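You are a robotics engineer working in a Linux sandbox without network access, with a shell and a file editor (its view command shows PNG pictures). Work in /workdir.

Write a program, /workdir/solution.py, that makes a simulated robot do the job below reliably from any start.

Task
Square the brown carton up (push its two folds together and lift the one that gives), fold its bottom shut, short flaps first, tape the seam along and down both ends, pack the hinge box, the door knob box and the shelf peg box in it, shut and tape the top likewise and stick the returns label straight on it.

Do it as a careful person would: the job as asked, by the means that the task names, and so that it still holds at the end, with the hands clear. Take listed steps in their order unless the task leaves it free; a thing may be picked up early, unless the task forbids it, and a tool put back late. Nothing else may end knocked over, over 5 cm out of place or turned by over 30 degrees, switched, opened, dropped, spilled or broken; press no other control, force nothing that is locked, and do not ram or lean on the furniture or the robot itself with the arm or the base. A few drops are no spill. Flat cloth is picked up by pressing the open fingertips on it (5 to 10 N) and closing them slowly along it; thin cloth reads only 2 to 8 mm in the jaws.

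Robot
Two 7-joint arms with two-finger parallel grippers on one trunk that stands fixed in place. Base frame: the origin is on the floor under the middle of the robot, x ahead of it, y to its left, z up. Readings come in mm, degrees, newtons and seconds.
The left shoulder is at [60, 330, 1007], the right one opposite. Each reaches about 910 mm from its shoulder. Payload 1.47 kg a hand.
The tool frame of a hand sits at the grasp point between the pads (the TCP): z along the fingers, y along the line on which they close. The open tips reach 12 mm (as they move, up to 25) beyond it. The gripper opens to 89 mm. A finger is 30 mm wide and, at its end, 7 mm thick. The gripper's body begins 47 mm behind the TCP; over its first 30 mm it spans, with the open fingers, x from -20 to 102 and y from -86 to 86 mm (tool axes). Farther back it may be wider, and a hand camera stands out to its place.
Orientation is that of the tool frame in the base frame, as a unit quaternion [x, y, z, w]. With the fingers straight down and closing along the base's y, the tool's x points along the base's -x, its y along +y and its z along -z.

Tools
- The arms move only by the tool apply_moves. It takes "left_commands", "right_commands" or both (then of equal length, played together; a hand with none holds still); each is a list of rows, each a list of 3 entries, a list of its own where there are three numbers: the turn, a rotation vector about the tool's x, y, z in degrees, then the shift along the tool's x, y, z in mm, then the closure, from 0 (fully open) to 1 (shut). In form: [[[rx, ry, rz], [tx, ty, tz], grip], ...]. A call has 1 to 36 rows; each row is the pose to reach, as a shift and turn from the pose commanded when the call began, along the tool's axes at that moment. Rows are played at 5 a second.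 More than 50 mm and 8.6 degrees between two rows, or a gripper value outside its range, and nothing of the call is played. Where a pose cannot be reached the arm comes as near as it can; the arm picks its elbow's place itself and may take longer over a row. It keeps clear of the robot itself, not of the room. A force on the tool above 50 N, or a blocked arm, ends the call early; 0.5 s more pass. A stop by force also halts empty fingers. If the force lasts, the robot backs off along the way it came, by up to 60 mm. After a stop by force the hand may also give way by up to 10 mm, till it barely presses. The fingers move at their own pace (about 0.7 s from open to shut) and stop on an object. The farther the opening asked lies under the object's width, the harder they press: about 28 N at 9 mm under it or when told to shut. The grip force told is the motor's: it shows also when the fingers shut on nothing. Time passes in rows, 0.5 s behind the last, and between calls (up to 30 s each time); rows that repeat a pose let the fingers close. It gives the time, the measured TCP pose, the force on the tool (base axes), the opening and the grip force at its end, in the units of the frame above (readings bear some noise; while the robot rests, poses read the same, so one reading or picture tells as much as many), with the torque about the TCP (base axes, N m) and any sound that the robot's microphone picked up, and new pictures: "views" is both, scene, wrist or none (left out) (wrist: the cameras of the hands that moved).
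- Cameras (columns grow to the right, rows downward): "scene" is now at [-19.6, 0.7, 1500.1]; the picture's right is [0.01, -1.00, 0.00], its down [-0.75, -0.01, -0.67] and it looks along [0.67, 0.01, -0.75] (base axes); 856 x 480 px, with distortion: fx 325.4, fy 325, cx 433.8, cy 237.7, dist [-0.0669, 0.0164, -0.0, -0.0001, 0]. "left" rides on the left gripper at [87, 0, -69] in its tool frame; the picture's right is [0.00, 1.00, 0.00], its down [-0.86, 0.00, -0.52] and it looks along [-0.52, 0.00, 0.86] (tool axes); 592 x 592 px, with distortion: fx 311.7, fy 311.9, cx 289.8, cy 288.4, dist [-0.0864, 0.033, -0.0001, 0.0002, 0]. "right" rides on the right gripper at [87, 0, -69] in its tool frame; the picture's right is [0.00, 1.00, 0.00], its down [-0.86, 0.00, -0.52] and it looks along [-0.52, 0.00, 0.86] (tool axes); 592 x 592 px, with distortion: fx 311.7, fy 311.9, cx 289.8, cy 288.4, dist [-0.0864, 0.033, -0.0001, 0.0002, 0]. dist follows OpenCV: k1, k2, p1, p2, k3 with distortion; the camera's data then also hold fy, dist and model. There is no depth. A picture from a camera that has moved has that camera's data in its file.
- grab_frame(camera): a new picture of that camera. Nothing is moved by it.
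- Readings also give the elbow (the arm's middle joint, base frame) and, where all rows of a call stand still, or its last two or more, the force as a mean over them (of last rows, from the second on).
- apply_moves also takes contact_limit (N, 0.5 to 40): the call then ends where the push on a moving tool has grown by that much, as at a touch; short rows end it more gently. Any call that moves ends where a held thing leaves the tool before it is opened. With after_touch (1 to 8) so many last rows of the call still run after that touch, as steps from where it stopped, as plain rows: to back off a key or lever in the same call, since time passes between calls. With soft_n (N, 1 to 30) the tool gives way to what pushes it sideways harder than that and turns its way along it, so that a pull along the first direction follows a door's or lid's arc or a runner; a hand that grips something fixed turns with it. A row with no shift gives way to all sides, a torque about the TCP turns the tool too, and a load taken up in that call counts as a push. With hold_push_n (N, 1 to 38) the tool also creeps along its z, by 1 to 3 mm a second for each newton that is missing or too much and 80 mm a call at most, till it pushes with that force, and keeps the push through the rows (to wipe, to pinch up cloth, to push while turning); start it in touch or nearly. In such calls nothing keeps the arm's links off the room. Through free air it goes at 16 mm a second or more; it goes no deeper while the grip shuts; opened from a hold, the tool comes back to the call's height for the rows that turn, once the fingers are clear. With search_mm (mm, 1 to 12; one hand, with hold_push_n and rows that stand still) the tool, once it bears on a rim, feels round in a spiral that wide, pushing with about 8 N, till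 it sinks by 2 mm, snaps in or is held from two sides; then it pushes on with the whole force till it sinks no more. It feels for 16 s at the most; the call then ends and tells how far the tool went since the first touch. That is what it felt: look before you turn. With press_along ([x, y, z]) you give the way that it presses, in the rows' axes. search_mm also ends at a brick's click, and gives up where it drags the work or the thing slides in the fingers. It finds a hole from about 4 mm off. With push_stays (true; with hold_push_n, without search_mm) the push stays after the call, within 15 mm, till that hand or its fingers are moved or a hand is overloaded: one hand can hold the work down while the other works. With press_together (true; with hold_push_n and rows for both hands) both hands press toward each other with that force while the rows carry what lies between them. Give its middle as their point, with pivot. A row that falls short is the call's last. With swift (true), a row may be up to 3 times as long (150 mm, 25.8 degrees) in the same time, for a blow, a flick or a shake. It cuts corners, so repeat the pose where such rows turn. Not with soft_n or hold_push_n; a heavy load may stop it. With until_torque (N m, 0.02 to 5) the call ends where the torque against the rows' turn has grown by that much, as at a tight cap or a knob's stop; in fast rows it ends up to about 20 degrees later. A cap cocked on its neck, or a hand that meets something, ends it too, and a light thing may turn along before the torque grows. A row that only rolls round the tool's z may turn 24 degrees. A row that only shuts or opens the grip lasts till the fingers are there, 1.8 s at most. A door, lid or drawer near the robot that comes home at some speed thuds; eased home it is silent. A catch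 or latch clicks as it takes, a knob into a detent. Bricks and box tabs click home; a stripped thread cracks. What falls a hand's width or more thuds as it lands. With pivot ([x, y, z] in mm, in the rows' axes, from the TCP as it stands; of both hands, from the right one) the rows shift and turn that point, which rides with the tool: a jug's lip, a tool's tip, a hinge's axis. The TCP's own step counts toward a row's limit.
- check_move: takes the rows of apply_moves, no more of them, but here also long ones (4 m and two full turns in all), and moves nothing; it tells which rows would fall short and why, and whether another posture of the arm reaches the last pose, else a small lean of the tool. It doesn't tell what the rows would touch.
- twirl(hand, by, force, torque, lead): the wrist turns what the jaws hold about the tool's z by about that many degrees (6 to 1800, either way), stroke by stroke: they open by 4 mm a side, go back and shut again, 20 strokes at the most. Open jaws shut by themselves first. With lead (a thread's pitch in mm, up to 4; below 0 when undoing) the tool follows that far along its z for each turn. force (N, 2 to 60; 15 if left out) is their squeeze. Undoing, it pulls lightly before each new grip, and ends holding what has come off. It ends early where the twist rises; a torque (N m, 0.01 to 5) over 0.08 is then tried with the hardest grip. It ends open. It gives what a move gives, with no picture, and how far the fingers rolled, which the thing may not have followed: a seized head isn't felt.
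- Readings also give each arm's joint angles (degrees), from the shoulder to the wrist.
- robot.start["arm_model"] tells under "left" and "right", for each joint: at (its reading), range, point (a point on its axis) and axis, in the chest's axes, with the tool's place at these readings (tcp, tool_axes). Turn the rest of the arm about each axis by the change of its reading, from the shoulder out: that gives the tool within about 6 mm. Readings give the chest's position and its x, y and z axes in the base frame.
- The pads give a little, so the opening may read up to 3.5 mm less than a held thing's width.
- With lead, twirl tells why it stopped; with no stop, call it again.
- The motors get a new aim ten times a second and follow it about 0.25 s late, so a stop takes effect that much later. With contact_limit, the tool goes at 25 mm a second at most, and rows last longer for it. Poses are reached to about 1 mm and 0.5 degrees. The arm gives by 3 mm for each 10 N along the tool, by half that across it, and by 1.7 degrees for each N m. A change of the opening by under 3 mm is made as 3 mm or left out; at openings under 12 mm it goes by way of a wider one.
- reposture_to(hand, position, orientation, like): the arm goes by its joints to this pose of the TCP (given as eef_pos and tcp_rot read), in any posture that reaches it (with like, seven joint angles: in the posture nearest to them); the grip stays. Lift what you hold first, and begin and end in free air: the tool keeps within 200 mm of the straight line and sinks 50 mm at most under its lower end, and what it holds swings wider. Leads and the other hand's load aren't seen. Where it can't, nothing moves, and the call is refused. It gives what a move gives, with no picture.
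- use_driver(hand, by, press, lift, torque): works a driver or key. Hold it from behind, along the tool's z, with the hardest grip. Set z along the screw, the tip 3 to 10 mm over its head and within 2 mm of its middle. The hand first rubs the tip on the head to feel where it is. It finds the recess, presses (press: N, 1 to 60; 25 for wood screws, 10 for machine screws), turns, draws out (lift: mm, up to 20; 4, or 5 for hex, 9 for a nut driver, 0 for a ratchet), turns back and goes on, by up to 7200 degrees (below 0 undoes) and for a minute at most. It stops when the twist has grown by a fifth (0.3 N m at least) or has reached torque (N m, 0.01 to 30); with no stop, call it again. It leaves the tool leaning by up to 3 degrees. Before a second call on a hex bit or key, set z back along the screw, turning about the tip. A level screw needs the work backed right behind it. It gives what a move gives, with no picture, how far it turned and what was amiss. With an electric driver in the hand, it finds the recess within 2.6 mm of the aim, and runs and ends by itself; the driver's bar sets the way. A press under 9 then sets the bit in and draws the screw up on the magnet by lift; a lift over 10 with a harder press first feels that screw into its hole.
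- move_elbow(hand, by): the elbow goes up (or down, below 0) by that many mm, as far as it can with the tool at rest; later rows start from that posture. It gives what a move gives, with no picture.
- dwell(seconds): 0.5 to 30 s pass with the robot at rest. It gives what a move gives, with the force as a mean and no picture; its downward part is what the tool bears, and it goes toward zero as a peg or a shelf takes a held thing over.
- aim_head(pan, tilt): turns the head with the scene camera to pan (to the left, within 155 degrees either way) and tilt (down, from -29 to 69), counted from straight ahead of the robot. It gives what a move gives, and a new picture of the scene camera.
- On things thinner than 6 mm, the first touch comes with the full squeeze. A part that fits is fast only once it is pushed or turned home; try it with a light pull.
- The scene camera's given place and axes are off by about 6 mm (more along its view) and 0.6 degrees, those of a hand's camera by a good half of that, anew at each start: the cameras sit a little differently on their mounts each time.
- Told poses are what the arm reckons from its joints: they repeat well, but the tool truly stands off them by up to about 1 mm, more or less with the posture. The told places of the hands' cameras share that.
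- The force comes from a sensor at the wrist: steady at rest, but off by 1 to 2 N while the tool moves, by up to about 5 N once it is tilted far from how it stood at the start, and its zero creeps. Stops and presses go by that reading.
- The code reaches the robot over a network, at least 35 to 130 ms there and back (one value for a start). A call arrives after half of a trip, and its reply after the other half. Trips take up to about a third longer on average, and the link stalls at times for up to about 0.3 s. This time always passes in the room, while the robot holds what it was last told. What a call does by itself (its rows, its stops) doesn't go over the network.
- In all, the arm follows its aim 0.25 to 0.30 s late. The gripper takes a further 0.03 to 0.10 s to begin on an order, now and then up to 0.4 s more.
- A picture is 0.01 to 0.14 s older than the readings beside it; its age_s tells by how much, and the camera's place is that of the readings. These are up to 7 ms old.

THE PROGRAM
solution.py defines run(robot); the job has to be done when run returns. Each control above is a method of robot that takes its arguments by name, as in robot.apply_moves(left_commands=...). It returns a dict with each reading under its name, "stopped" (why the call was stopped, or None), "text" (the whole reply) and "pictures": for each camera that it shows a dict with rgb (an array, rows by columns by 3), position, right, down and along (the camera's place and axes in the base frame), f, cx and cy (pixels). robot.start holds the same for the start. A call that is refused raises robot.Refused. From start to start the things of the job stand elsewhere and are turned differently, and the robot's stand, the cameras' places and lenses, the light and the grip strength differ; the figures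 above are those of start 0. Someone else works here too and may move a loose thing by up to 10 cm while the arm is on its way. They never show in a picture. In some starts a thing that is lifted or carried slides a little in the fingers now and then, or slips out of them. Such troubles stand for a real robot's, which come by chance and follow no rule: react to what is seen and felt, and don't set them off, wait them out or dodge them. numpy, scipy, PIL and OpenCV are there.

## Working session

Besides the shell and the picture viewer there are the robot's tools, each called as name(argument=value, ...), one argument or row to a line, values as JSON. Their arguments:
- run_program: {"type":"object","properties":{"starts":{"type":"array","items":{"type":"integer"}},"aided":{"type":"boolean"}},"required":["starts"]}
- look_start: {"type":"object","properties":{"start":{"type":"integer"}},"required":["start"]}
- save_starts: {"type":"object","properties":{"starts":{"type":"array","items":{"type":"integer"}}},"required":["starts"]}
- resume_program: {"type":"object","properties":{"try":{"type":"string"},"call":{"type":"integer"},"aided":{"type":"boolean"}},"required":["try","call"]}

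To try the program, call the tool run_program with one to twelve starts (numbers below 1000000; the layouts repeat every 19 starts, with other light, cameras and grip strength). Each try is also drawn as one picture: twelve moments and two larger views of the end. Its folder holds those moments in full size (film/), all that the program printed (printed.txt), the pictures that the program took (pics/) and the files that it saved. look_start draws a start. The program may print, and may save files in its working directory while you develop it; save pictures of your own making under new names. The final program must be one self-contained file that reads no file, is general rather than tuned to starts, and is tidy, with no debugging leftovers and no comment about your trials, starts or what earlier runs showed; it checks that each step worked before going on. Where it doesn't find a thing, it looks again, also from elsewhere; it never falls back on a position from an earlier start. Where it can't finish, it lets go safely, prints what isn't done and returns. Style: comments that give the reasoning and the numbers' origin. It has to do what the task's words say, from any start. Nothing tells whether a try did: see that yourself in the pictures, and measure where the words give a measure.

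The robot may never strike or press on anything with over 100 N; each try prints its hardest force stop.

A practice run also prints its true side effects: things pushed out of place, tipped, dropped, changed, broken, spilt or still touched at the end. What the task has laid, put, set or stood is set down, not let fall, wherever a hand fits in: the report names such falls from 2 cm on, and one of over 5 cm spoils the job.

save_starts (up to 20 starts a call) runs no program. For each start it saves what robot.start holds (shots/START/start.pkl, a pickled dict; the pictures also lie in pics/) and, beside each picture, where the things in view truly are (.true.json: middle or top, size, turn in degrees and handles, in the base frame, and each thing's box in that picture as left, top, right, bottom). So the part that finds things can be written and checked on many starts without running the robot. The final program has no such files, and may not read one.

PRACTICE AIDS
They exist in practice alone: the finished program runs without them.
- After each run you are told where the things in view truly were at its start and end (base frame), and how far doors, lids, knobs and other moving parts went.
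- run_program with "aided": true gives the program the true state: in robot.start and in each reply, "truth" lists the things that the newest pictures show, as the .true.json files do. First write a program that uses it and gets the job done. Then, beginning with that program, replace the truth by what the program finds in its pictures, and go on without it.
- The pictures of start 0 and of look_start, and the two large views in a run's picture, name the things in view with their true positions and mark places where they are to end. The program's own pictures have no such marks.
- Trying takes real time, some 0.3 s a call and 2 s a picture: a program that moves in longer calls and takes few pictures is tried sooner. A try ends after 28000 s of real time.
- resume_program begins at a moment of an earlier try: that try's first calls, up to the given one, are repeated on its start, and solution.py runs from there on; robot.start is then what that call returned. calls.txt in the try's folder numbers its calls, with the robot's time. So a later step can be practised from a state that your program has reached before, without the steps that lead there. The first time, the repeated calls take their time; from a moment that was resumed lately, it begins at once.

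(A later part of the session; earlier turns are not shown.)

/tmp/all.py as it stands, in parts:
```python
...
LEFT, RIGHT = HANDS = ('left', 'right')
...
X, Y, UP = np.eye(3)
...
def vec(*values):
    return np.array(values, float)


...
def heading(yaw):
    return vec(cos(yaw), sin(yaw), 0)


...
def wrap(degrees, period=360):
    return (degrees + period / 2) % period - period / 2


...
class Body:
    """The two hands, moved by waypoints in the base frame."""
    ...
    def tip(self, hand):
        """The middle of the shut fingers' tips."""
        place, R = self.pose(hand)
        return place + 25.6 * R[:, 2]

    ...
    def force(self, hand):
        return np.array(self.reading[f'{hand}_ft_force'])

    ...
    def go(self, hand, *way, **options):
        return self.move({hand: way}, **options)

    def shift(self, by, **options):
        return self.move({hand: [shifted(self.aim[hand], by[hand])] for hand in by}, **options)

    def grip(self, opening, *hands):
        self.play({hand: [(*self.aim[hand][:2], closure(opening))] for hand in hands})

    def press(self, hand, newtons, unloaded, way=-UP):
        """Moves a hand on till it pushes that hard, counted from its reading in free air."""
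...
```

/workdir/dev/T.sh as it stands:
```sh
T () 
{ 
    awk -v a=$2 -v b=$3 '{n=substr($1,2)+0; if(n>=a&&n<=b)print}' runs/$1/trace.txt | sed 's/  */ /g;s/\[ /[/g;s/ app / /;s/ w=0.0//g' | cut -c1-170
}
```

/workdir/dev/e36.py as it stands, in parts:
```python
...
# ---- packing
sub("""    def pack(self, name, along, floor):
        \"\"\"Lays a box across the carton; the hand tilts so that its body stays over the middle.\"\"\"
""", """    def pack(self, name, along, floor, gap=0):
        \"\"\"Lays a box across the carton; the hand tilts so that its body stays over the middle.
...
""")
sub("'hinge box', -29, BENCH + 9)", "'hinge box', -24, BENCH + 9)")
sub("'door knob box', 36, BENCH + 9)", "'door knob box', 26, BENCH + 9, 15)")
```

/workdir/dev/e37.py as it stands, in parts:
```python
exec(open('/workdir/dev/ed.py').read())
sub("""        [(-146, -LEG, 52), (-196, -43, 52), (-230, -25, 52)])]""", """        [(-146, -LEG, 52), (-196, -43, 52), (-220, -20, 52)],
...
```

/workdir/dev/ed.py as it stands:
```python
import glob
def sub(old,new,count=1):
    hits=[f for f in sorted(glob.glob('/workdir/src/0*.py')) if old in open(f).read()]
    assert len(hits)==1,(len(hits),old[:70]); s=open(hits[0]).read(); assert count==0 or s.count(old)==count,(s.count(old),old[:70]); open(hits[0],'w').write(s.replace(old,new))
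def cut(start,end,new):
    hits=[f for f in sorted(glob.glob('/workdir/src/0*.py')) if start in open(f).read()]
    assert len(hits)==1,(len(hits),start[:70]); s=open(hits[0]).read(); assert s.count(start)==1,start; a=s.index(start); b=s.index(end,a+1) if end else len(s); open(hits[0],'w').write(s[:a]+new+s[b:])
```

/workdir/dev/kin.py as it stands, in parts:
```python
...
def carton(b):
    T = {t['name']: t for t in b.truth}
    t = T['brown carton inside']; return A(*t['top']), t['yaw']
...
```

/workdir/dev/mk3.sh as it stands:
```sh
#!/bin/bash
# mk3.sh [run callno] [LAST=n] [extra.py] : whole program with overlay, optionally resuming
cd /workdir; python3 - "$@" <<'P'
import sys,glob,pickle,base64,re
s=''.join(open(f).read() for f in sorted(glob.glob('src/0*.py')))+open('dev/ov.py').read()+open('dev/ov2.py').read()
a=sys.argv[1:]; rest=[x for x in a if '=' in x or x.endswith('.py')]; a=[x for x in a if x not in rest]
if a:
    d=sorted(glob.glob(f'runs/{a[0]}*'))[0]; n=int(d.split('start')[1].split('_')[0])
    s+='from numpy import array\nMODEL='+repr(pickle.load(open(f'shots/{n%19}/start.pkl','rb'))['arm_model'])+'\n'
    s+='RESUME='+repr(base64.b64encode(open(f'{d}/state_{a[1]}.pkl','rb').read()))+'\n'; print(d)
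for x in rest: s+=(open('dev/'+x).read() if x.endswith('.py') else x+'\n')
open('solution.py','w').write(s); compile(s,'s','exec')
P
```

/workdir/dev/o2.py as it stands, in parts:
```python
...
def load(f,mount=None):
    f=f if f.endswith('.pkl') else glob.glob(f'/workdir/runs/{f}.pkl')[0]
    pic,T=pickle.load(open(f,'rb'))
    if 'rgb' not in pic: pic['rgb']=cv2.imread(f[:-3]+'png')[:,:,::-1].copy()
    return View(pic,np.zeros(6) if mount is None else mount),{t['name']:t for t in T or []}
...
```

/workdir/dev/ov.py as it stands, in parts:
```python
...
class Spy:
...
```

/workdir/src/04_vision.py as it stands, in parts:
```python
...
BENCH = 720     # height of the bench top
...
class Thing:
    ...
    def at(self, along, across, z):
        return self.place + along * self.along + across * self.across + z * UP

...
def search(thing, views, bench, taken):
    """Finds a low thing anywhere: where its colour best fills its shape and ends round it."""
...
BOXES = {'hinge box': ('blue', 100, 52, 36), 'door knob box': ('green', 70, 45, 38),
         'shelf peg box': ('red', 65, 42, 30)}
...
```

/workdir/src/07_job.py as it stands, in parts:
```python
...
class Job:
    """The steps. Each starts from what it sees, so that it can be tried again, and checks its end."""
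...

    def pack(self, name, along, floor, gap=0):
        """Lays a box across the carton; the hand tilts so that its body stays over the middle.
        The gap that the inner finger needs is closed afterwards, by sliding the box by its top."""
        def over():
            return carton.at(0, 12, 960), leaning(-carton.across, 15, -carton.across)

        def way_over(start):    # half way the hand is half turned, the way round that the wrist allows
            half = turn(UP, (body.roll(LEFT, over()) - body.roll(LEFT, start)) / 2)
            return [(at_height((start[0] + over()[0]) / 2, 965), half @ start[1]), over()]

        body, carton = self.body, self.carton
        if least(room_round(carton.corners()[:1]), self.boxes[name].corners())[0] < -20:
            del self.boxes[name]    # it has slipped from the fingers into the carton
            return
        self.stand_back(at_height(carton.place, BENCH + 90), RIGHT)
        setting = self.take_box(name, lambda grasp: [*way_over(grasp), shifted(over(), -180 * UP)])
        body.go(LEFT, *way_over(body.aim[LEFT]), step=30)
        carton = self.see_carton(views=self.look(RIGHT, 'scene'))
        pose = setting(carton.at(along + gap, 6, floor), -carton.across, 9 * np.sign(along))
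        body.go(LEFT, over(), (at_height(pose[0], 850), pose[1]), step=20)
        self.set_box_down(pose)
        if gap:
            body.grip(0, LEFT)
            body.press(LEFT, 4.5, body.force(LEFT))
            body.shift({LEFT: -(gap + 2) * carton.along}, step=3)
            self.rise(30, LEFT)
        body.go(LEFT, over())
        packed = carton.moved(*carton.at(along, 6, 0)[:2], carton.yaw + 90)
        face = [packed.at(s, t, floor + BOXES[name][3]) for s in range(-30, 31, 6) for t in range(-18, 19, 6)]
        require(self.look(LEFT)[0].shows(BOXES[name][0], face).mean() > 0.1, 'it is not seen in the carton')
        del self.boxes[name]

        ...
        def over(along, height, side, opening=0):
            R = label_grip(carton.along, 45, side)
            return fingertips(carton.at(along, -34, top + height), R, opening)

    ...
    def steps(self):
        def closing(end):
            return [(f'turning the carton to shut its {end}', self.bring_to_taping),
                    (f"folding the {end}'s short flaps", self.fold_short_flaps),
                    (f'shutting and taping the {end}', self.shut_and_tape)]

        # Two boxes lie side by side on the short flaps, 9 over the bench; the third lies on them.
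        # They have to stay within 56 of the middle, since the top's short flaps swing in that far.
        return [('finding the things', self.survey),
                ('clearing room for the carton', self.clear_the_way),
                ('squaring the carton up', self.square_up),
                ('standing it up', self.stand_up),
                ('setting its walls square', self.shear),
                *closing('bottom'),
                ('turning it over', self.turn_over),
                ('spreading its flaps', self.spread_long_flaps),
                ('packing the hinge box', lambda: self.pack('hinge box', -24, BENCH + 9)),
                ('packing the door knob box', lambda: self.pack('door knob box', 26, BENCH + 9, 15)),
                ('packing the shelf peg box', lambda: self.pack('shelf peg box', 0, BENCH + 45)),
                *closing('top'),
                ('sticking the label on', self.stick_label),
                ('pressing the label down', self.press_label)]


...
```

```bash
cd /workdir; grep -v "^#" runs/076_start44/log.txt | sed 's/  */ /g' | cut -c1-200 | head -20; grep "^#" runs/076_start44/log.txt | sed 's/  */ /g;s/\[ /[/g' | awk 'NR%2==0 || NR>8' ; . dev/T.sh; n=$(grep -oE "\[11\] #[0-9]+" runs/076_start44/log.txt | head -1 | sed 's/.*#//'); T 076_start44 $((n+14)) $((n+40))
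```

```text
[0] #0 found [ 523 -539 11]0.88 [ 579 -181 -90]0.64 [704 129 0]1.00 [468 127 -69]0.72 [ 576 126 -176]0.79 [ 591 292 -188]0.87
 sites [ 579 -181 -94] [ 605 -158 -80] [ 605 -170 -35] [ 590 -130 0]
[1] #15 [2] #15 [3] #45 [4] #62 [5] #75 [6] #87 [7] #111 #154 aim [133. -45.] act [134.5 0.5 -46.2] F [-0.4 0.2 -3.2] w 22.0
[8] #205 see #223 m=0.73 [ 594 -128 0 92 95 85 88 92] d=42/29 err [ 2.8 2.6 -0.4] th=92 [0, ?, 0, 1] z=772 tilt=90
[9] #223 [10] #245 [11] #273 [12] #311 [13] #335 [14] #347 [15] #368 trouble #376 [585. -84. 907.] [ 563. -244. 897.] Trouble in shutting and taping the top: the long flaps do not give
 stock #399 [ 524 -540 11]0.86
[15] #399 see #404 m=0.84 [ 629 -157 -34 93 91 107 1 -14] d=24/7 err [ 2.1 1.5 -0.1] th=92 [93, 74, 0, -13] z=772 tilt=90
 trouble #408 [588. -70. 907.] [ 585. -231. 898.] Trouble in shutting and taping the top: the long flaps do not give
 stock #431 [ 524 -540 11]0.88
[15] #431 see #436 m=0.87 [ 642 -138 -26 93 91 106 2 -12] d=23/8 err [1.7 1.7 0.1] th=92 [93, ?, 2, -12] z=772 tilt=90
 trouble #440 [590. -60. 909.] [ 608. -220. 898.] Trouble in shutting and taping the top: the long flaps do not give
 stock #463 [ 524 -540 11]0.87
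[15] #463 see #468 m=0.86 [ 651 -121 -20 93 91 104 3 -11] d=19/6 err [ 1.8 1.3 -0.7] th=92 [93, ?, 2, -12] z=772 tilt=90
 trouble #472 [590. -48. 908.] [ 623. -207. 898.] Trouble in shutting and taping the top: the long flaps do not give
 stock #495 [ 524 -540 11]0.87
[15] #495 see #500 m=0.83 [ 656 -104 -15 93 90 103 3 -11] d=18/5 err [ 1.8 0.5 -0.6] th=92 [93, ?, 3, -12] z=772 tilt=90
 trouble #504 [590. -37. 907.] [ 636. -192. 897.] Trouble in shutting and taping the top: the long flaps do not give
 stock #527 [ 524 -540 11]0.87
[15] #527 see #532 m=0.80 [659 -87 -9 92 91 100 3 -11] d=17/5 err [ 0.7 1.4 -0.2] th=92 [93, ?, 3, -12] z=772 tilt=90
 trouble #536 [587. -28. 908.] [ 646. -178. 897.] TROUBLE the long flaps do not give
#156 aim [124.8 -45. ] act [127.7 1.5 -46.2] F [0.7 -0. -3.9] w 22.0
#158 aim [119. -45.] act [125.8 1.2 -45.5] F [3.4 0. -3.9] w 22.0
#160 aim [115.1 -45. ] act [125.4 0.7 -45.4] F [5.1 0.7 -4.2] w 22.0
#162 aim [112.9 -45. ] act [125.8 0.4 -45. ] F [5.8 0.1 -4.3] w 22.0
#163 aim [112.9 8. ] act [114.7 2.9 7.8] F [0.7 -0.2 -2.3] w 22.0
#164 aim [45. 2.] act [50.2 2.5 8.8] F [1. 0. 5.7] w 22.0
#176 aim [-138. -18.] act [-136.8 1.7 -20.2] F [-0.1 0. -3.6] w 22.0
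#177 aim [-134.7 -18. ] act [-133.6 1.8 -20.1] F [0.1 0.1 -3.8] w 22.0
#178 aim [-131.2 -18. ] act [-130.1 1.4 -20.8] F [-0.2 -0.2 -3.3] w 22.0
#179 aim [-127.9 -18. ] act [-126.9 2.1 -20.4] F [-0.2 -0.3 -3.3] w 22.0
#180 aim [-124.6 -18. ] act [-124.1 1.5 -20.7] F [-0.8 -0. -3.6] w 22.0
#181 aim [-121.6 -18. ] act [-122.9 1.7 -20.9] F [-2.9 -0.2 -2.5] w 22.0
#182 aim [-119.8 -18. ] act [-122.6 1.5 -21.3] F [-4. -0.6 -2. ] w 22.0
#183 aim [-118.7 -18. ] act [-122.3 1.9 -21.4] F [-5. -0.3 -2.1] w 22.0
#184 aim [-118.7 -45. ] act [-121.7 2.4 -47.9] F [-4.7 0.3 -1.6] w 22.0
#287 t=550 |l [534.1 134.9 948.6] F=[-1. 1.2 -1.9] w=44.5
#288 t=554 |l [594.8 -121.5 936.6] F=[-0.2 1.8 -1.2] w=44.5
#291 t=556 |l [632.4 -120.9 825.1] F=[-0.8 1.4 -1.1] w=44.5
#292 t=557 |l [632.4 -120.9 769.5] F=[-0.6 1.1 -1.5] w=44.5
#293 t=559 |l [633.2 -121.1 756.9] F=[-0.4 1.5 0.4] w=44.5 STOP
#294 t=560 |l [632.3 -121.1 756.8] F=[-0.5 1.2 0.2] w=52.8
#295 t=562 |l [627.1 -117.1 790.8] F=[-0.6 1.3 -0.1] w=52.8
#296 t=563 |l [627.3 -117.2 791. ] F=[-0.8 1.4 -0.3]
#297 t=564 |l [627.2 -117.1 788.9] F=[-0.5 1.3 0.1]
#298 t=565 |l [627.1 -117.3 786.8] F=[-0.8 1.2 0. ]
#299 t=566 |l [627.1 -117.3 783.7] F=[-0.9 1.3 -0.1]
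#300 t=566 |l [626.7 -117.1 782. ] F=[-1.2 1.3 -0.4]
#301 t=567 |l [626.8 -117.2 778.7] F=[-0.7 1.2 0. ]
#302 t=568 |l [626.7 -117.4 776.7] F=[-0.6 1.1 -0.4]
#303 t=569 |l [626.7 -117.6 774.5] F=[-0.6 0.9 -0.2]
#304 t=570 |l [626.6 -117.4 772.1] F=[-0.8 1. 0. ]
#305 t=571 |l [626.5 -117.5 768.7] F=[-0.6 1.3 0. ]
#306 t=572 |l [626.5 -117.4 766.9] F=[-0.8 1.4 0.5]
#307 t=572 |l [626.6 -117.7 766.8] F=[-1.8 1.7 3. ]
#308 t=574 |l [609.6 -117.1 765.1] F=[-0.9 1.1 0. ]
#309 t=575 |l [606.6 -114.3 795.2] F=[-0.5 1.1 0. ]
#310 t=577 |l [591.3 -121.9 933.7] F=[-0.7 1.3 -0.5]
#312 t=578 |r [490.9 -405.9 1111. ] F=[-0.4 -0.1 0.6] w=88.8
#313 t=579 |r [458.2 -405.3 1110.8] F=[-0.3 0.1 0.3] w=88.8
```

```bash
cd /workdir; for d in runs/076_*; do echo "== $d"; grep -v "^#" $d/log.txt | sed '/\[13\]/,$d' | grep -vE "hops|REFUSED|found|sites|drag|^ *see " | sed 's/  */ /g;s/\[[0-9]*\] #[0-9]* //g' | cut -c1-170; done
```

```text
== runs/076_start14
see #149 m=0.52 [ 539 -215 -48 89 95 97 91 89] d=6/6 err [-1.2 0.3 0.2] th=88 [92, 90, 90, 88] z=846 tilt=90
 grip #169 [32.2 -2.4] pitch 45.0 twist -0.0
see #246 m=0.66 [ 579 -144 0 92 94 86 89 94] d=81/47 err [ 1.1 0.3 -0. ] th=92 [0, ?, 0, 1] z=772 tilt=90
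STOP #349 stopped in row 5 (left hand): the held thing left the tool; the 
 #349 heard: thud
 trouble #349 [585. 131. 964.] [ 450. -420. 1130.] Trouble in packing the shelf peg box: the left hand lost what it carried
 stock #370 [ 581 -589 10]0.83 [ 584 179 -100]0.91
== runs/076_start15
see #294 m=0.70 [ 554 -176 0 91 84 68 85 87] d=93/53 err [-1. 3.6 0.2] th=92 [0, -1, 0, 0] z=772 tilt=90
== runs/076_start17
see #110 m=0.57 [ 622 -186 -40 88 92 99 3 -2] d=23/-1 err [2.5 1.5 0.6] th=87 [103, 104, 0, 0] z=846 tilt=90
see #136 m=0.50 [ 626 -184 -33 88 93 96 95 89] d=4/3 err [-1.4 0.7 -0.2] th=88 [94, 90, 90, 87] z=846 tilt=90
see #223 m=0.64 [ 594 -129 0 94 85 84 88 95] d=64/33 err [ 2. 1.9 -0.3] th=92 [0, ?, 0, 1] z=772 tilt=90
again #257 blue m=0.65 [455.9 61.9 -61.5] moved 97
 again #278 blue m=0.63 [483.8 212.6 -57.6] moved 8
again #302 green m=0.54 [554. 130.6 -84.6] moved 14
== runs/076_start18
#202 aim [133. -45.] act [132.8 1.5 -44.6] F [-0.1 0.8 -2.7] w 22.1
see #273 m=0.78 [ 579 -129 0 92 95 85 87 92] d=48/29 err [ 0.5 2. -0.3] th=92 [1, ?, 0, 0] z=772 tilt=90
STOP #338 stopped in row 7 (left hand): the held thing left the tool; the 
 #338 heard: thud
 trouble #338 [560. 52. 967.] [ 449. -420. 1130.] Trouble in packing the door knob box: the left hand lost what it carried
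 stock #361 [ 523 -540 11]0.88 [ 570 72 -137]0.51 [631 292 -56]0.78
press #388+14 l went 31.8
== runs/076_start20
grip #197 [35.1 -0.7] pitch 47.7 twist 1.5
 press #220+11 r went 28.6
see #271 m=0.65 [ 593 -129 1 91 95 84 91 92] d=40/32 err [1.6 3.5 0.6] th=93 [0, ?, 0, 1] z=772 tilt=90
== runs/076_start22
see #186 m=0.54 [ 661 -174 -31 88 85 96 90 88] d=8/5 err [-0.2 0.7 0.2] th=88 [90, 91, 90, 87] z=846 tilt=90
 grip #206 [34.1 -0.3] pitch 47.8 twist 1.0
see #279 m=0.62 [621 -90 1 94 85 89 86 91] d=88/30 err [-4.2 5.8 0.6] th=93 [0, ?, 0, 1] z=772 tilt=90
again #377 red m=0.95 [ 811.9 167.4 -157.8] moved 21
== runs/076_start27
see #191 m=0.53 [ 564 -274 -50 88 95 85 93 88] d=7/6 err [0.2 1.9 0.8] th=88 [90, 91, 90, 87] z=846 tilt=90
see #289 m=0.73 [ 553 -164 0 90 96 84 89 89] d=111/51 err [ 0.7 2.7 -0.1] th=92 [0, -1, 0, 1] z=772 tilt=90
== runs/076_start30
grip #237 [35.6 -2.6] pitch 47.8 twist 1.4
see #308 m=0.69 [ 593 -128 0 92 95 83 88 90] d=62/29 err [2.8 3.9 0.3] th=92 [0, ?, 0, 1] z=772 tilt=90
== runs/076_start40
grip #206 [35.7 -2.1] pitch 47.5 twist 1.1
see #278 m=0.72 [ 584 -130 0 94 96 85 84 90] d=44/31 err [-2.7 1.1 0. ] th=92 [0, ?, 0, 1] z=772 tilt=90
STOP #377 stopped in row 8 (left hand): the held thing left the tool; the 
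 #377 heard: thud
 trouble #377 [540. 120. 964.] [ 450. -420. 1130.] Trouble in packing the shelf peg box: the left hand lost what it carried
 stock #396 [ 575 -541 12]0.86 [563 184 -71]0.44
again #401 red m=0.60 [428.5 -21.6 -89.5] moved 246
 again #406 red m=0.32 [422.7 -28.3 -90.1] moved 9
 trouble #429 [425. -29. 756.] [ 450. -420. 1130.] Trouble in packing the shelf peg box: the left hand finds nothing to press on
 stock #448 [ 575 -541 12]0.86 [563 184 -71]0.42
again #456 red m=0.40 [566.8 184.1 -70.5] moved 2
 again #459 red m=0.37 [567.4 184.4 -70.7] moved 1
== runs/076_start42
trouble #35 [565. 165. 763.] [ 450. -420. 1129.] Trouble in clearing room for the carton: a thing is not seen where it lay, nor near by
 stock #54 [ 523 -487 10]0.94 [ 471 190 -109]0.81 [606 238 -6]0.81 [ 535 310 -124]0.87
see #188 m=0.52 [ 608 -170 -31 88 96 97 85 90] d=5/5 err [-0.2 0.9 -0.2] th=88 [90, 90, 90, 87] z=846 tilt=90
see #280 m=0.66 [ 592 -129 -1 95 82 80 83 92] d=44/30 err [ 1.2 3.7 -0.5] th=92 [1, ?, 0, 1] z=773 tilt=90
again #341 green m=0.40 [607.8 238.4 -6.2] moved 2
== runs/076_start43
see #159 m=0.61 [ 613 -167 -31 86 96 88 94 88] d=9/6 err [0.7 1.5 0.4] th=88 [90, 93, 90, 88] z=846 tilt=90
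 grip #175 [30.6 0.3] pitch 50.9 twist -0.1
 STOP #216 stopped in row 7 (right hand): the held thing left the tool; the
 trouble #216 [ 450. 149. 1129.] [ 656. -634. 788.] Trouble in shutting and taping the bottom: the right hand lost what it carried
 stock #237 [ 635 -683 36]0.80 [ 579 278 -178]0.57 [650 202 -9]0.76 [716 99 -84]0.88
see #279 m=0.71 [ 600 -115 0 92 85 85 88 89] d=51/30 err [-0.5 5.2 0.2] th=93 [0, ?, 0, 0] z=772 tilt=90
again #309 blue m=0.81 [ 653.8 285.3 -178.9] moved 78
== runs/076_start44
#154 aim [133. -45.] act [134.5 0.5 -46.2] F [-0.4 0.2 -3.2] w 22.0
see #223 m=0.73 [ 594 -128 0 92 95 85 88 92] d=42/29 err [ 2.8 2.6 -0.4] th=92 [0, ?, 0, 1] z=772 tilt=90
```

```bash
cd /workdir; python3 - <<'E'
exec(open('/workdir/dev/o2.py').read())
for s in (44,17,20,22,27,30):
    d=f'/workdir/runs/076_start{s}'; import re
    n=int(re.search(r'\[12\] #(\d+)',open(d+'/log.txt').read())[1])
    pic,T=pickle.load(open(f'{d}/{n:04d}_left.pkl','rb')); T={t['name']:t for t in T}
    c=T['brown carton']; yaw=wrap(c['yaw'],180); m=vec(*c['centre'])+75*heading(c['yaw']+90)
    print(s,[(k[:5],round((vec(*T[k]['centre'])-m)@heading(yaw),1),T[k]['foot_top_z'],T[k]['tilt']) for k in BOXES if k in T and abs(T[k]['centre'][1]-m[1])<60])
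E
cat > dev/x_sl.py <<'E'
def run(robot):
    robot.start['arm_model'] = MODEL
    r = Spy(robot, 295); b = Body(r)
    def show(tag):
        r.T = {}; r.grab_frame(camera='left'); print(tag, b.tip(LEFT), b.force(LEFT), [(k[:5], r.T[k]['centre'], r.T[k]['yaw'], r.T[k]['tilt']) for k in ('door knob box', 'hinge box', 'brown carton') if k in r.T])
    show('start'); b.grip(0, LEFT); b.shift({LEFT: 10 * X - 18 * UP}); u = b.force(LEFT)
    b.press(LEFT, 7, u); show('pressed')
    for i in range(6):
        b.shift({LEFT: -3 * X}); show('slid'); b.press(LEFT, 7, u)
E
dev/mk3.sh 076_start44 273 x_sl.py
```

```text
runs/076_start44Traceback (most recent call last):
  File "<stdin>", line 5, in <module>
FileNotFoundError: [Errno 2] No such file or directory: '/workdir/runs/076_start44/0311_left.pkl'
```

resume_program(
  try="076_start44",
  call=295,
  aided=true,
)

```text
start 44: the program ran to its end; ended at 573 s after 20 calls; force stops 0; side effects: returns knobs is still touched; picture: runs/077_start44/film.png
truly, at the start (base frame, mm): brown carton middle [578.0, -105.0, 722.0], turned -90.0 degrees; hinge box middle [466.0, 127.0, 738.0], turned 111.0 degrees; brown carton inside top [533.0, -105.0, 798.0], turned -90.0 degrees; door knob box middle [574.0, 126.0, 739.0], turned -176.0 degrees; shelf peg box middle [590.0, 293.0, 735.0], turned -9.0 degrees; returns label middle [703.0, 130.0, 795.0], turned -90.0 degrees; brown carton front bottom flap middle [489.0, -105.0, 722.0], turned to 0.0 degrees (shut 90.0, open 0.0); brown carton left bottom flap middle [493.0, -70.0, 728.0], turned to 0.0 degrees (shut 90.0, open 0.0); brown carton back bottom flap middle [489.0, -255.0, 731.0], turned to 0.0 degrees (shut 90.0, open 0.0);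 brown carton left wall middle [578.0, -70.0, 728.0], turned to 2.0 degrees (shut 90.0, open 0.0); brown carton back wall middle [578.0, -255.0, 731.0], turned to 178.0 degrees (shut 90.0, open 0.0); brown carton left top flap middle [663.0, -70.0, 728.0], turned to 0.0 degrees (shut 90.0, open 0.0); brown carton front top flap middle [667.0, -105.0, 722.0], turned to 0.0 degrees (shut 90.0, open 0.0); brown carton back top flap middle [667.0, -255.0, 731.0], turned to 0.0 degrees (shut 90.0, open 0.0); label feeder middle [729.0, 130.0, 757.0], turned -90.0 degrees
truly, at the end (base frame, mm): brown carton middle [594.0, -204.0, 772.0], turned 180.0 degrees; hinge box middle [570.0, -122.0, 744.0], turned 90.0 degrees; brown carton inside top [594.0, -128.0, 728.0], turned 180.0 degrees; door knob box middle [630.0, -120.0, 747.0], turned 90.0 degrees; shelf peg box middle [590.0, 293.0, 735.0], turned -9.0 degrees; returns label middle [703.0, 130.0, 795.0], turned -90.0 degrees; brown carton back wall middle [588.0, -51.0, 772.0], turned to 92.2 degrees (shut 90.0, open 0.0); brown carton back bottom flap middle [588.0, -89.0, 722.0], turned to 90.2 degrees (shut 90.0, open 0.0); brown carton left bottom flap middle [664.0, -129.0, 726.0], turned to 89.9 degrees (shut 90.0, open 0.0); brown carton left wall middle [703.0, -127.0, 772.0], turned to 87.8 degrees (shut 90.0, open 0.0); brown carton front bottom flap middle [594.0, -166.0, 722.0], turned to 90.2 degrees (shut 90.0, open 0.0); brown carton left top flap middle [703.0, -127.0, 857.0], turned to -1.2 degrees (shut 90.0, open 0.0); brown carton back top flap middle [588.0, -24.0, 850.0], turned to -45.1 degrees (shut 90.0, open 0.0); brown carton right bottom flap middle [517.0, -126.0, 726.0], turned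 to 89.9 degrees (shut 90.0, open 0.0); brown carton front top flap middle [593.0, -231.0, 850.0], turned to -44.8 degrees (shut 90.0, open 0.0); brown carton right wall middle [479.0, -127.0, 772.0], turned to 87.8 degrees (shut 90.0, open 0.0)
truly, parts that move: brown carton front bottom flap turns from 90 (shut) to 0 (open) degrees: 0 at the start, -0.2 to 90.4 on the way, 90.2 at the end; brown carton left bottom flap turns from 90 (shut) to 0 (open) degrees: 0 at the start, -1 to 169.8 on the way, 89.9 at the end; brown carton back bottom flap turns from 90 (shut) to 0 (open) degrees: 0 at the start, -7.4 to 90.3 on the way, 90.2 at the end; brown carton left wall turns from 90 (shut) to 0 (open) degrees: 2 at the start, 2 to 135 on the way, 87.8 at the end; brown carton back wall turns from 90 (shut) to 0 (open) degrees: 178 at the start, 45 to 178 on the way, 92.2 at the end; brown carton left top flap turns from 90 (shut) to 0 (open) degrees: 0 at the start, -1.4 to 0 on the way, -1.2 at the end; brown carton front top flap turns from 90 (shut) to 0 (open) degrees: 0 at the start, -44.8 to 5.4 on the way, -44.8 at the end; brown carton back top flap turns from 90 (shut) to 0 (open) degrees: 0 at the start, -45.2 to 0.7 on the way, -45.1 at the end
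```

```bash
cd /workdir; dev/L 1 zzz 260
```

```text
== runs/077_start44
start [627.1 -117.1 790.7] [-0.6 1.3 -0.1] [('door ', [635.0, -120.0, 746.0], 89.0, 0), ('hinge', [570.0, -122.0, 744.0], 90.0, 5), ('brown', [594.0, -204.0, 772.0], 180.0, 90)]
pressed [637. -117.6 766.7] [-2.7 3. 5.8] [('door ', [635.0, -120.0, 746.0], 89.0, 0), ('hinge', [570.0, -122.0, 744.0], 90.0, 5), ('brown', [594.0, -204.0, 772.0], 180.0, 90)]
slid [636. -117.5 767. ] [0.4 0.9 4.8] [('door ', [635.0, -120.0, 746.0], 89.0, 2), ('hinge', [570.0, -122.0, 744.0], 90.0, 5), ('brown', [594.0, -204.0, 772.0], 180.0, 90)]
slid [633.7 -117.7 767.2] [0.3 1.9 7.2] [('door ', [633.0, -120.0, 747.0], 89.0, 5), ('hinge', [570.0, -122.0, 744.0], 90.0, 5), ('brown', [594.0, -204.0, 772.0], 180.0, 90)]
slid [630.4 -117.8 767.4] [0.5 1.9 6.5] [('door ', [632.0, -120.0, 747.0], 89.0, 10), ('hinge', [570.0, -122.0, 744.0], 90.0, 5), ('brown', [594.0, -204.0, 772.0], 180.0, 90)]
slid [628.3 -118.1 767.8] [1.1 1.6 7.5] [('door ', [631.0, -120.0, 747.0], 89.0, 13), ('hinge', [570.0, -122.0, 744.0], 90.0, 5), ('brown', [594.0, -204.0, 772.0], 180.0, 90)]
slid [623.5 -117.6 766.4] [-0.4 2.1 6.1] [('door ', [631.0, -120.0, 747.0], 90.0, 11), ('hinge', [570.0, -122.0, 744.0], 90.0, 5), ('brown', [594.0, -204.0, 772.0], 180.0, 90)]
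slid [621.5 -117.7 766.3] [0.6 2.5 6.2] [('door ', [630.0, -120.0, 747.0], 90.0, 14), ('hinge', [570.0, -122.0, 744.0], 90.0, 5), ('brown', [594.0, -204.0, 772.0], 180.0, 90)]
```

```bash
cd /workdir; cat > dev/e38.py <<'E'
exec(open('/workdir/dev/ed.py').read())
sub('''    def pack(self, name, along, floor, gap=0):
        """Lays a box across the carton; the hand tilts so that its body stays over the middle.
        The gap that the inner finger needs is closed afterwards, by sliding the box by its top."""
''','''    def pack(self, name, along, floor):
        """Lays a box across the carton; the hand tilts so that its body stays over the middle."""
''')
sub("carton.at(along + gap, 6, floor), -carton.across, 9 * np.sign(along))","carton.at(along, 6, floor), -carton.across, 5 * np.sign(along))")
cut("        if gap:\n","        body.go(LEFT, over())\n        packed","")
sub("""        # They have to stay within 56 of the middle, since the top's short flaps swing in that far.
""","""        # They stay within 56 of the middle, since the top's short flaps swing in that far; so the
        # inner finger meets the first box's top when the second is within 10 of its place.
""")
sub("'hinge box', -24, BENCH + 9)", "'hinge box', -29, BENCH + 9)")
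sub("'door knob box', 26, BENCH + 9, 15)", "'door knob box', 30, BENCH + 9)")
s=open('dev/ov2.py').read()
s+='''_pk = Job.pack
def _pk2(j, name, along, floor):
    _pk(j, name, along, floor); T = j.robot.T
    if 'peg' in name and 'brown carton' in T:
        c = T['brown carton']; m = vec(*c['centre']) + 75 * heading(c['yaw'] - 90); yaw = wrap(c['yaw'], 180)
        print('  packed', *[f"{(vec(*T[k]['centre']) - m) @ heading(yaw):.0f}/z{T[k]['centre'][2]:.0f}/t{T[k]['tilt']}" for k in BOXES if k in T])
Job.pack = _pk2
'''
open('dev/ov2.py','w').write(s)
E
python3 dev/e38.py; dev/mk3.sh 076_start44 245 ALLOW=1
```

```text
runs/076_start44
```

resume_program(
  try="076_start44",
  call=245,
  aided=true,
)

```text
start 44: the program ran to its end; ended at 954 s after 264 calls; force stops 0; side effects: none; picture: runs/078_start44/film.png
truly, at the start (base frame, mm): brown carton middle [578.0, -105.0, 722.0], turned -90.0 degrees; hinge box middle [466.0, 127.0, 738.0], turned 111.0 degrees; brown carton inside top [533.0, -105.0, 798.0], turned -90.0 degrees; door knob box middle [574.0, 126.0, 739.0], turned -176.0 degrees; shelf peg box middle [590.0, 293.0, 735.0], turned -9.0 degrees; returns label middle [703.0, 130.0, 795.0], turned -90.0 degrees; brown carton front bottom flap middle [489.0, -105.0, 722.0], turned to 0.0 degrees (shut 90.0, open 0.0); brown carton left bottom flap middle [493.0, -70.0, 728.0], turned to 0.0 degrees (shut 90.0, open 0.0); brown carton back bottom flap middle [489.0, -255.0, 731.0], turned to 0.0 degrees (shut 90.0, open 0.0); brown carton left wall middle [578.0, -70.0, 728.0], turned to 2.0 degrees (shut 90.0, open 0.0); brown carton back wall middle [578.0, -255.0, 731.0], turned to 178.0 degrees (shut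 90.0, open 0.0); brown carton left top flap middle [663.0, -70.0, 728.0], turned to 0.0 degrees (shut 90.0, open 0.0); brown carton front top flap middle [667.0, -105.0, 722.0], turned to 0.0 degrees (shut 90.0, open 0.0); brown carton back top flap middle [667.0, -255.0, 731.0], turned to 0.0 degrees (shut 90.0, open 0.0); label feeder middle [729.0, 130.0, 757.0], turned -90.0 degrees
truly, at the end (base frame, mm): brown carton middle [556.0, -234.0, 772.0], turned 140.0 degrees; returns label middle [583.0, -199.0, 825.0], turned -130.0 degrees; brown carton front top flap middle [581.0, -205.0, 823.0], turned to 90.3 degrees (shut 90.0, open 0.0); brown carton left top flap middle [659.0, -221.0, 819.0], turned to 90.7 degrees (shut 90.0, open 0.0); brown carton right top flap middle [547.0, -125.0, 819.0], turned to 90.4 degrees (shut 90.0, open 0.0); red tape gun middle [613.0, -507.0, 749.0], turned 11.0 degrees; brown carton right wall middle [517.0, -102.0, 772.0], turned to 87.9 degrees (shut 90.0, open 0.0)
truly, parts that move: brown carton front bottom flap turns from 90 (shut) to 0 (open) degrees: 0 at the start, -0.2 to 90.4 on the way, 90.1 at the end; brown carton left bottom flap turns from 90 (shut) to 0 (open) degrees: 0 at the start, -1 to 169.8 on the way, 89.7 at the end; brown carton back bottom flap turns from 90 (shut) to 0 (open) degrees: 0 at the start, -7.4 to 90.3 on the way, 90 at the end; brown carton left wall turns from 90 (shut) to 0 (open) degrees: 2 at the start, 2 to 135 on the way, 87.9 at the end; brown carton back wall turns from 90 (shut) to 0 (open) degrees: 178 at the start, 45 to 178 on the way, 92.1 at the end; brown carton left top flap turns from 90 (shut) to 0 (open) degrees: 0 at the start, -1.4 to 168.3 on the way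, 90.7 at the end; brown carton front top flap turns from 90 (shut) to 0 (open) degrees: 0 at the start, -44.8 to 90.4 on the way, 90.3 at the end; brown carton back top flap turns from 90 (shut) to 0 (open) degrees: 0 at the start, -48.3 to 90.4 on the way, 90.3 at the end
```

```bash
cd /workdir; dev/L 1 zzz 260; . dev/T.sh; T 078_start44 288 298
```

```text
== runs/078_start44
[10] #245 [11] #273 [12] #297 again #308 red m=0.55 [540. 278.8 -186.3] moved 52
 packed -27/z744/t5 26/z746/t7 -2/z778/t3
[13] #332 [14] #345 [15] #370 [16] #465 [17] #488 The carton is packed, taped and labelled.
end wall 1254
#288 t=555 |l [592.9 -121.7 934.6] F=[-0.7 1.4 -1.3] w=44.5
#291 t=557 |l [621.1 -122. 824. ] F=[-0.5 1.2 -1.4] w=44.5
#292 t=559 |l [621.2 -121.3 766.8] F=[-0.6 1.3 -1.4] w=44.5
#293 t=560 |l [621.3 -121.5 762.1] F=[-0.7 1.1 0.1] w=44.5 STOP
#294 t=561 |l [621.2 -121.4 762. ] F=[-0.5 1.4 -0.2] w=52.8
#295 t=563 |l [618.4 -118. 797.2] F=[-1. 1.4 -0.4] w=52.8
#296 t=564 |l [592.6 -120.7 936.1] F=[-0.5 1.6 0.1] w=52.8
#298 t=566 |r [488.9 -407. 1110.5] F=[-0.3 0.4 0.2] w=88.8
```

```bash
cd /workdir && wc -l src/* && cat dev/mk3.sh && ls runs | tail -20
```

```text
  106 src/01_core.py
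   85 src/02_arm.py
  206 src/03_body.py
  367 src/04_vision.py
   98 src/05_plan.py
  146 src/06_hands.py
  847 src/07_job.py
 1855 total
#!/bin/bash
# mk3.sh [run callno] [LAST=n] [extra.py] : whole program with overlay, optionally resuming
cd /workdir; python3 - "$@" <<'P'
import sys,glob,pickle,base64,re
s=''.join(open(f).read() for f in sorted(glob.glob('src/0*.py')))+open('dev/ov.py').read()+open('dev/ov2.py').read()
a=sys.argv[1:]; rest=[x for x in a if '=' in x or x.endswith('.py')]; a=[x for x in a if x not in rest]
if a:
    d=sorted(glob.glob(f'runs/{a[0]}*'))[0]; n=int(d.split('start')[1].split('_')[0])
    s+='from numpy import array\nMODEL='+repr(pickle.load(open(f'shots/{n%19}/start.pkl','rb'))['arm_model'])+'\n'
    s+='RESUME='+repr(base64.b64encode(open(f'{d}/state_{a[1]}.pkl','rb').read()))+'\n'; print(d)
for x in rest: s+=(open('dev/'+x).read() if x.endswith('.py') else x+'\n')
open('solution.py','w').write(s); compile(s,'s','exec')
P
074_start38
074_start40
074_start42
074_start43
074_start44
075_start17
076_start14
076_start15
076_start17
076_start18
076_start20
076_start22
076_start27
076_start30
076_start40
076_start42
076_start43
076_start44
077_start44
078_start44
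```

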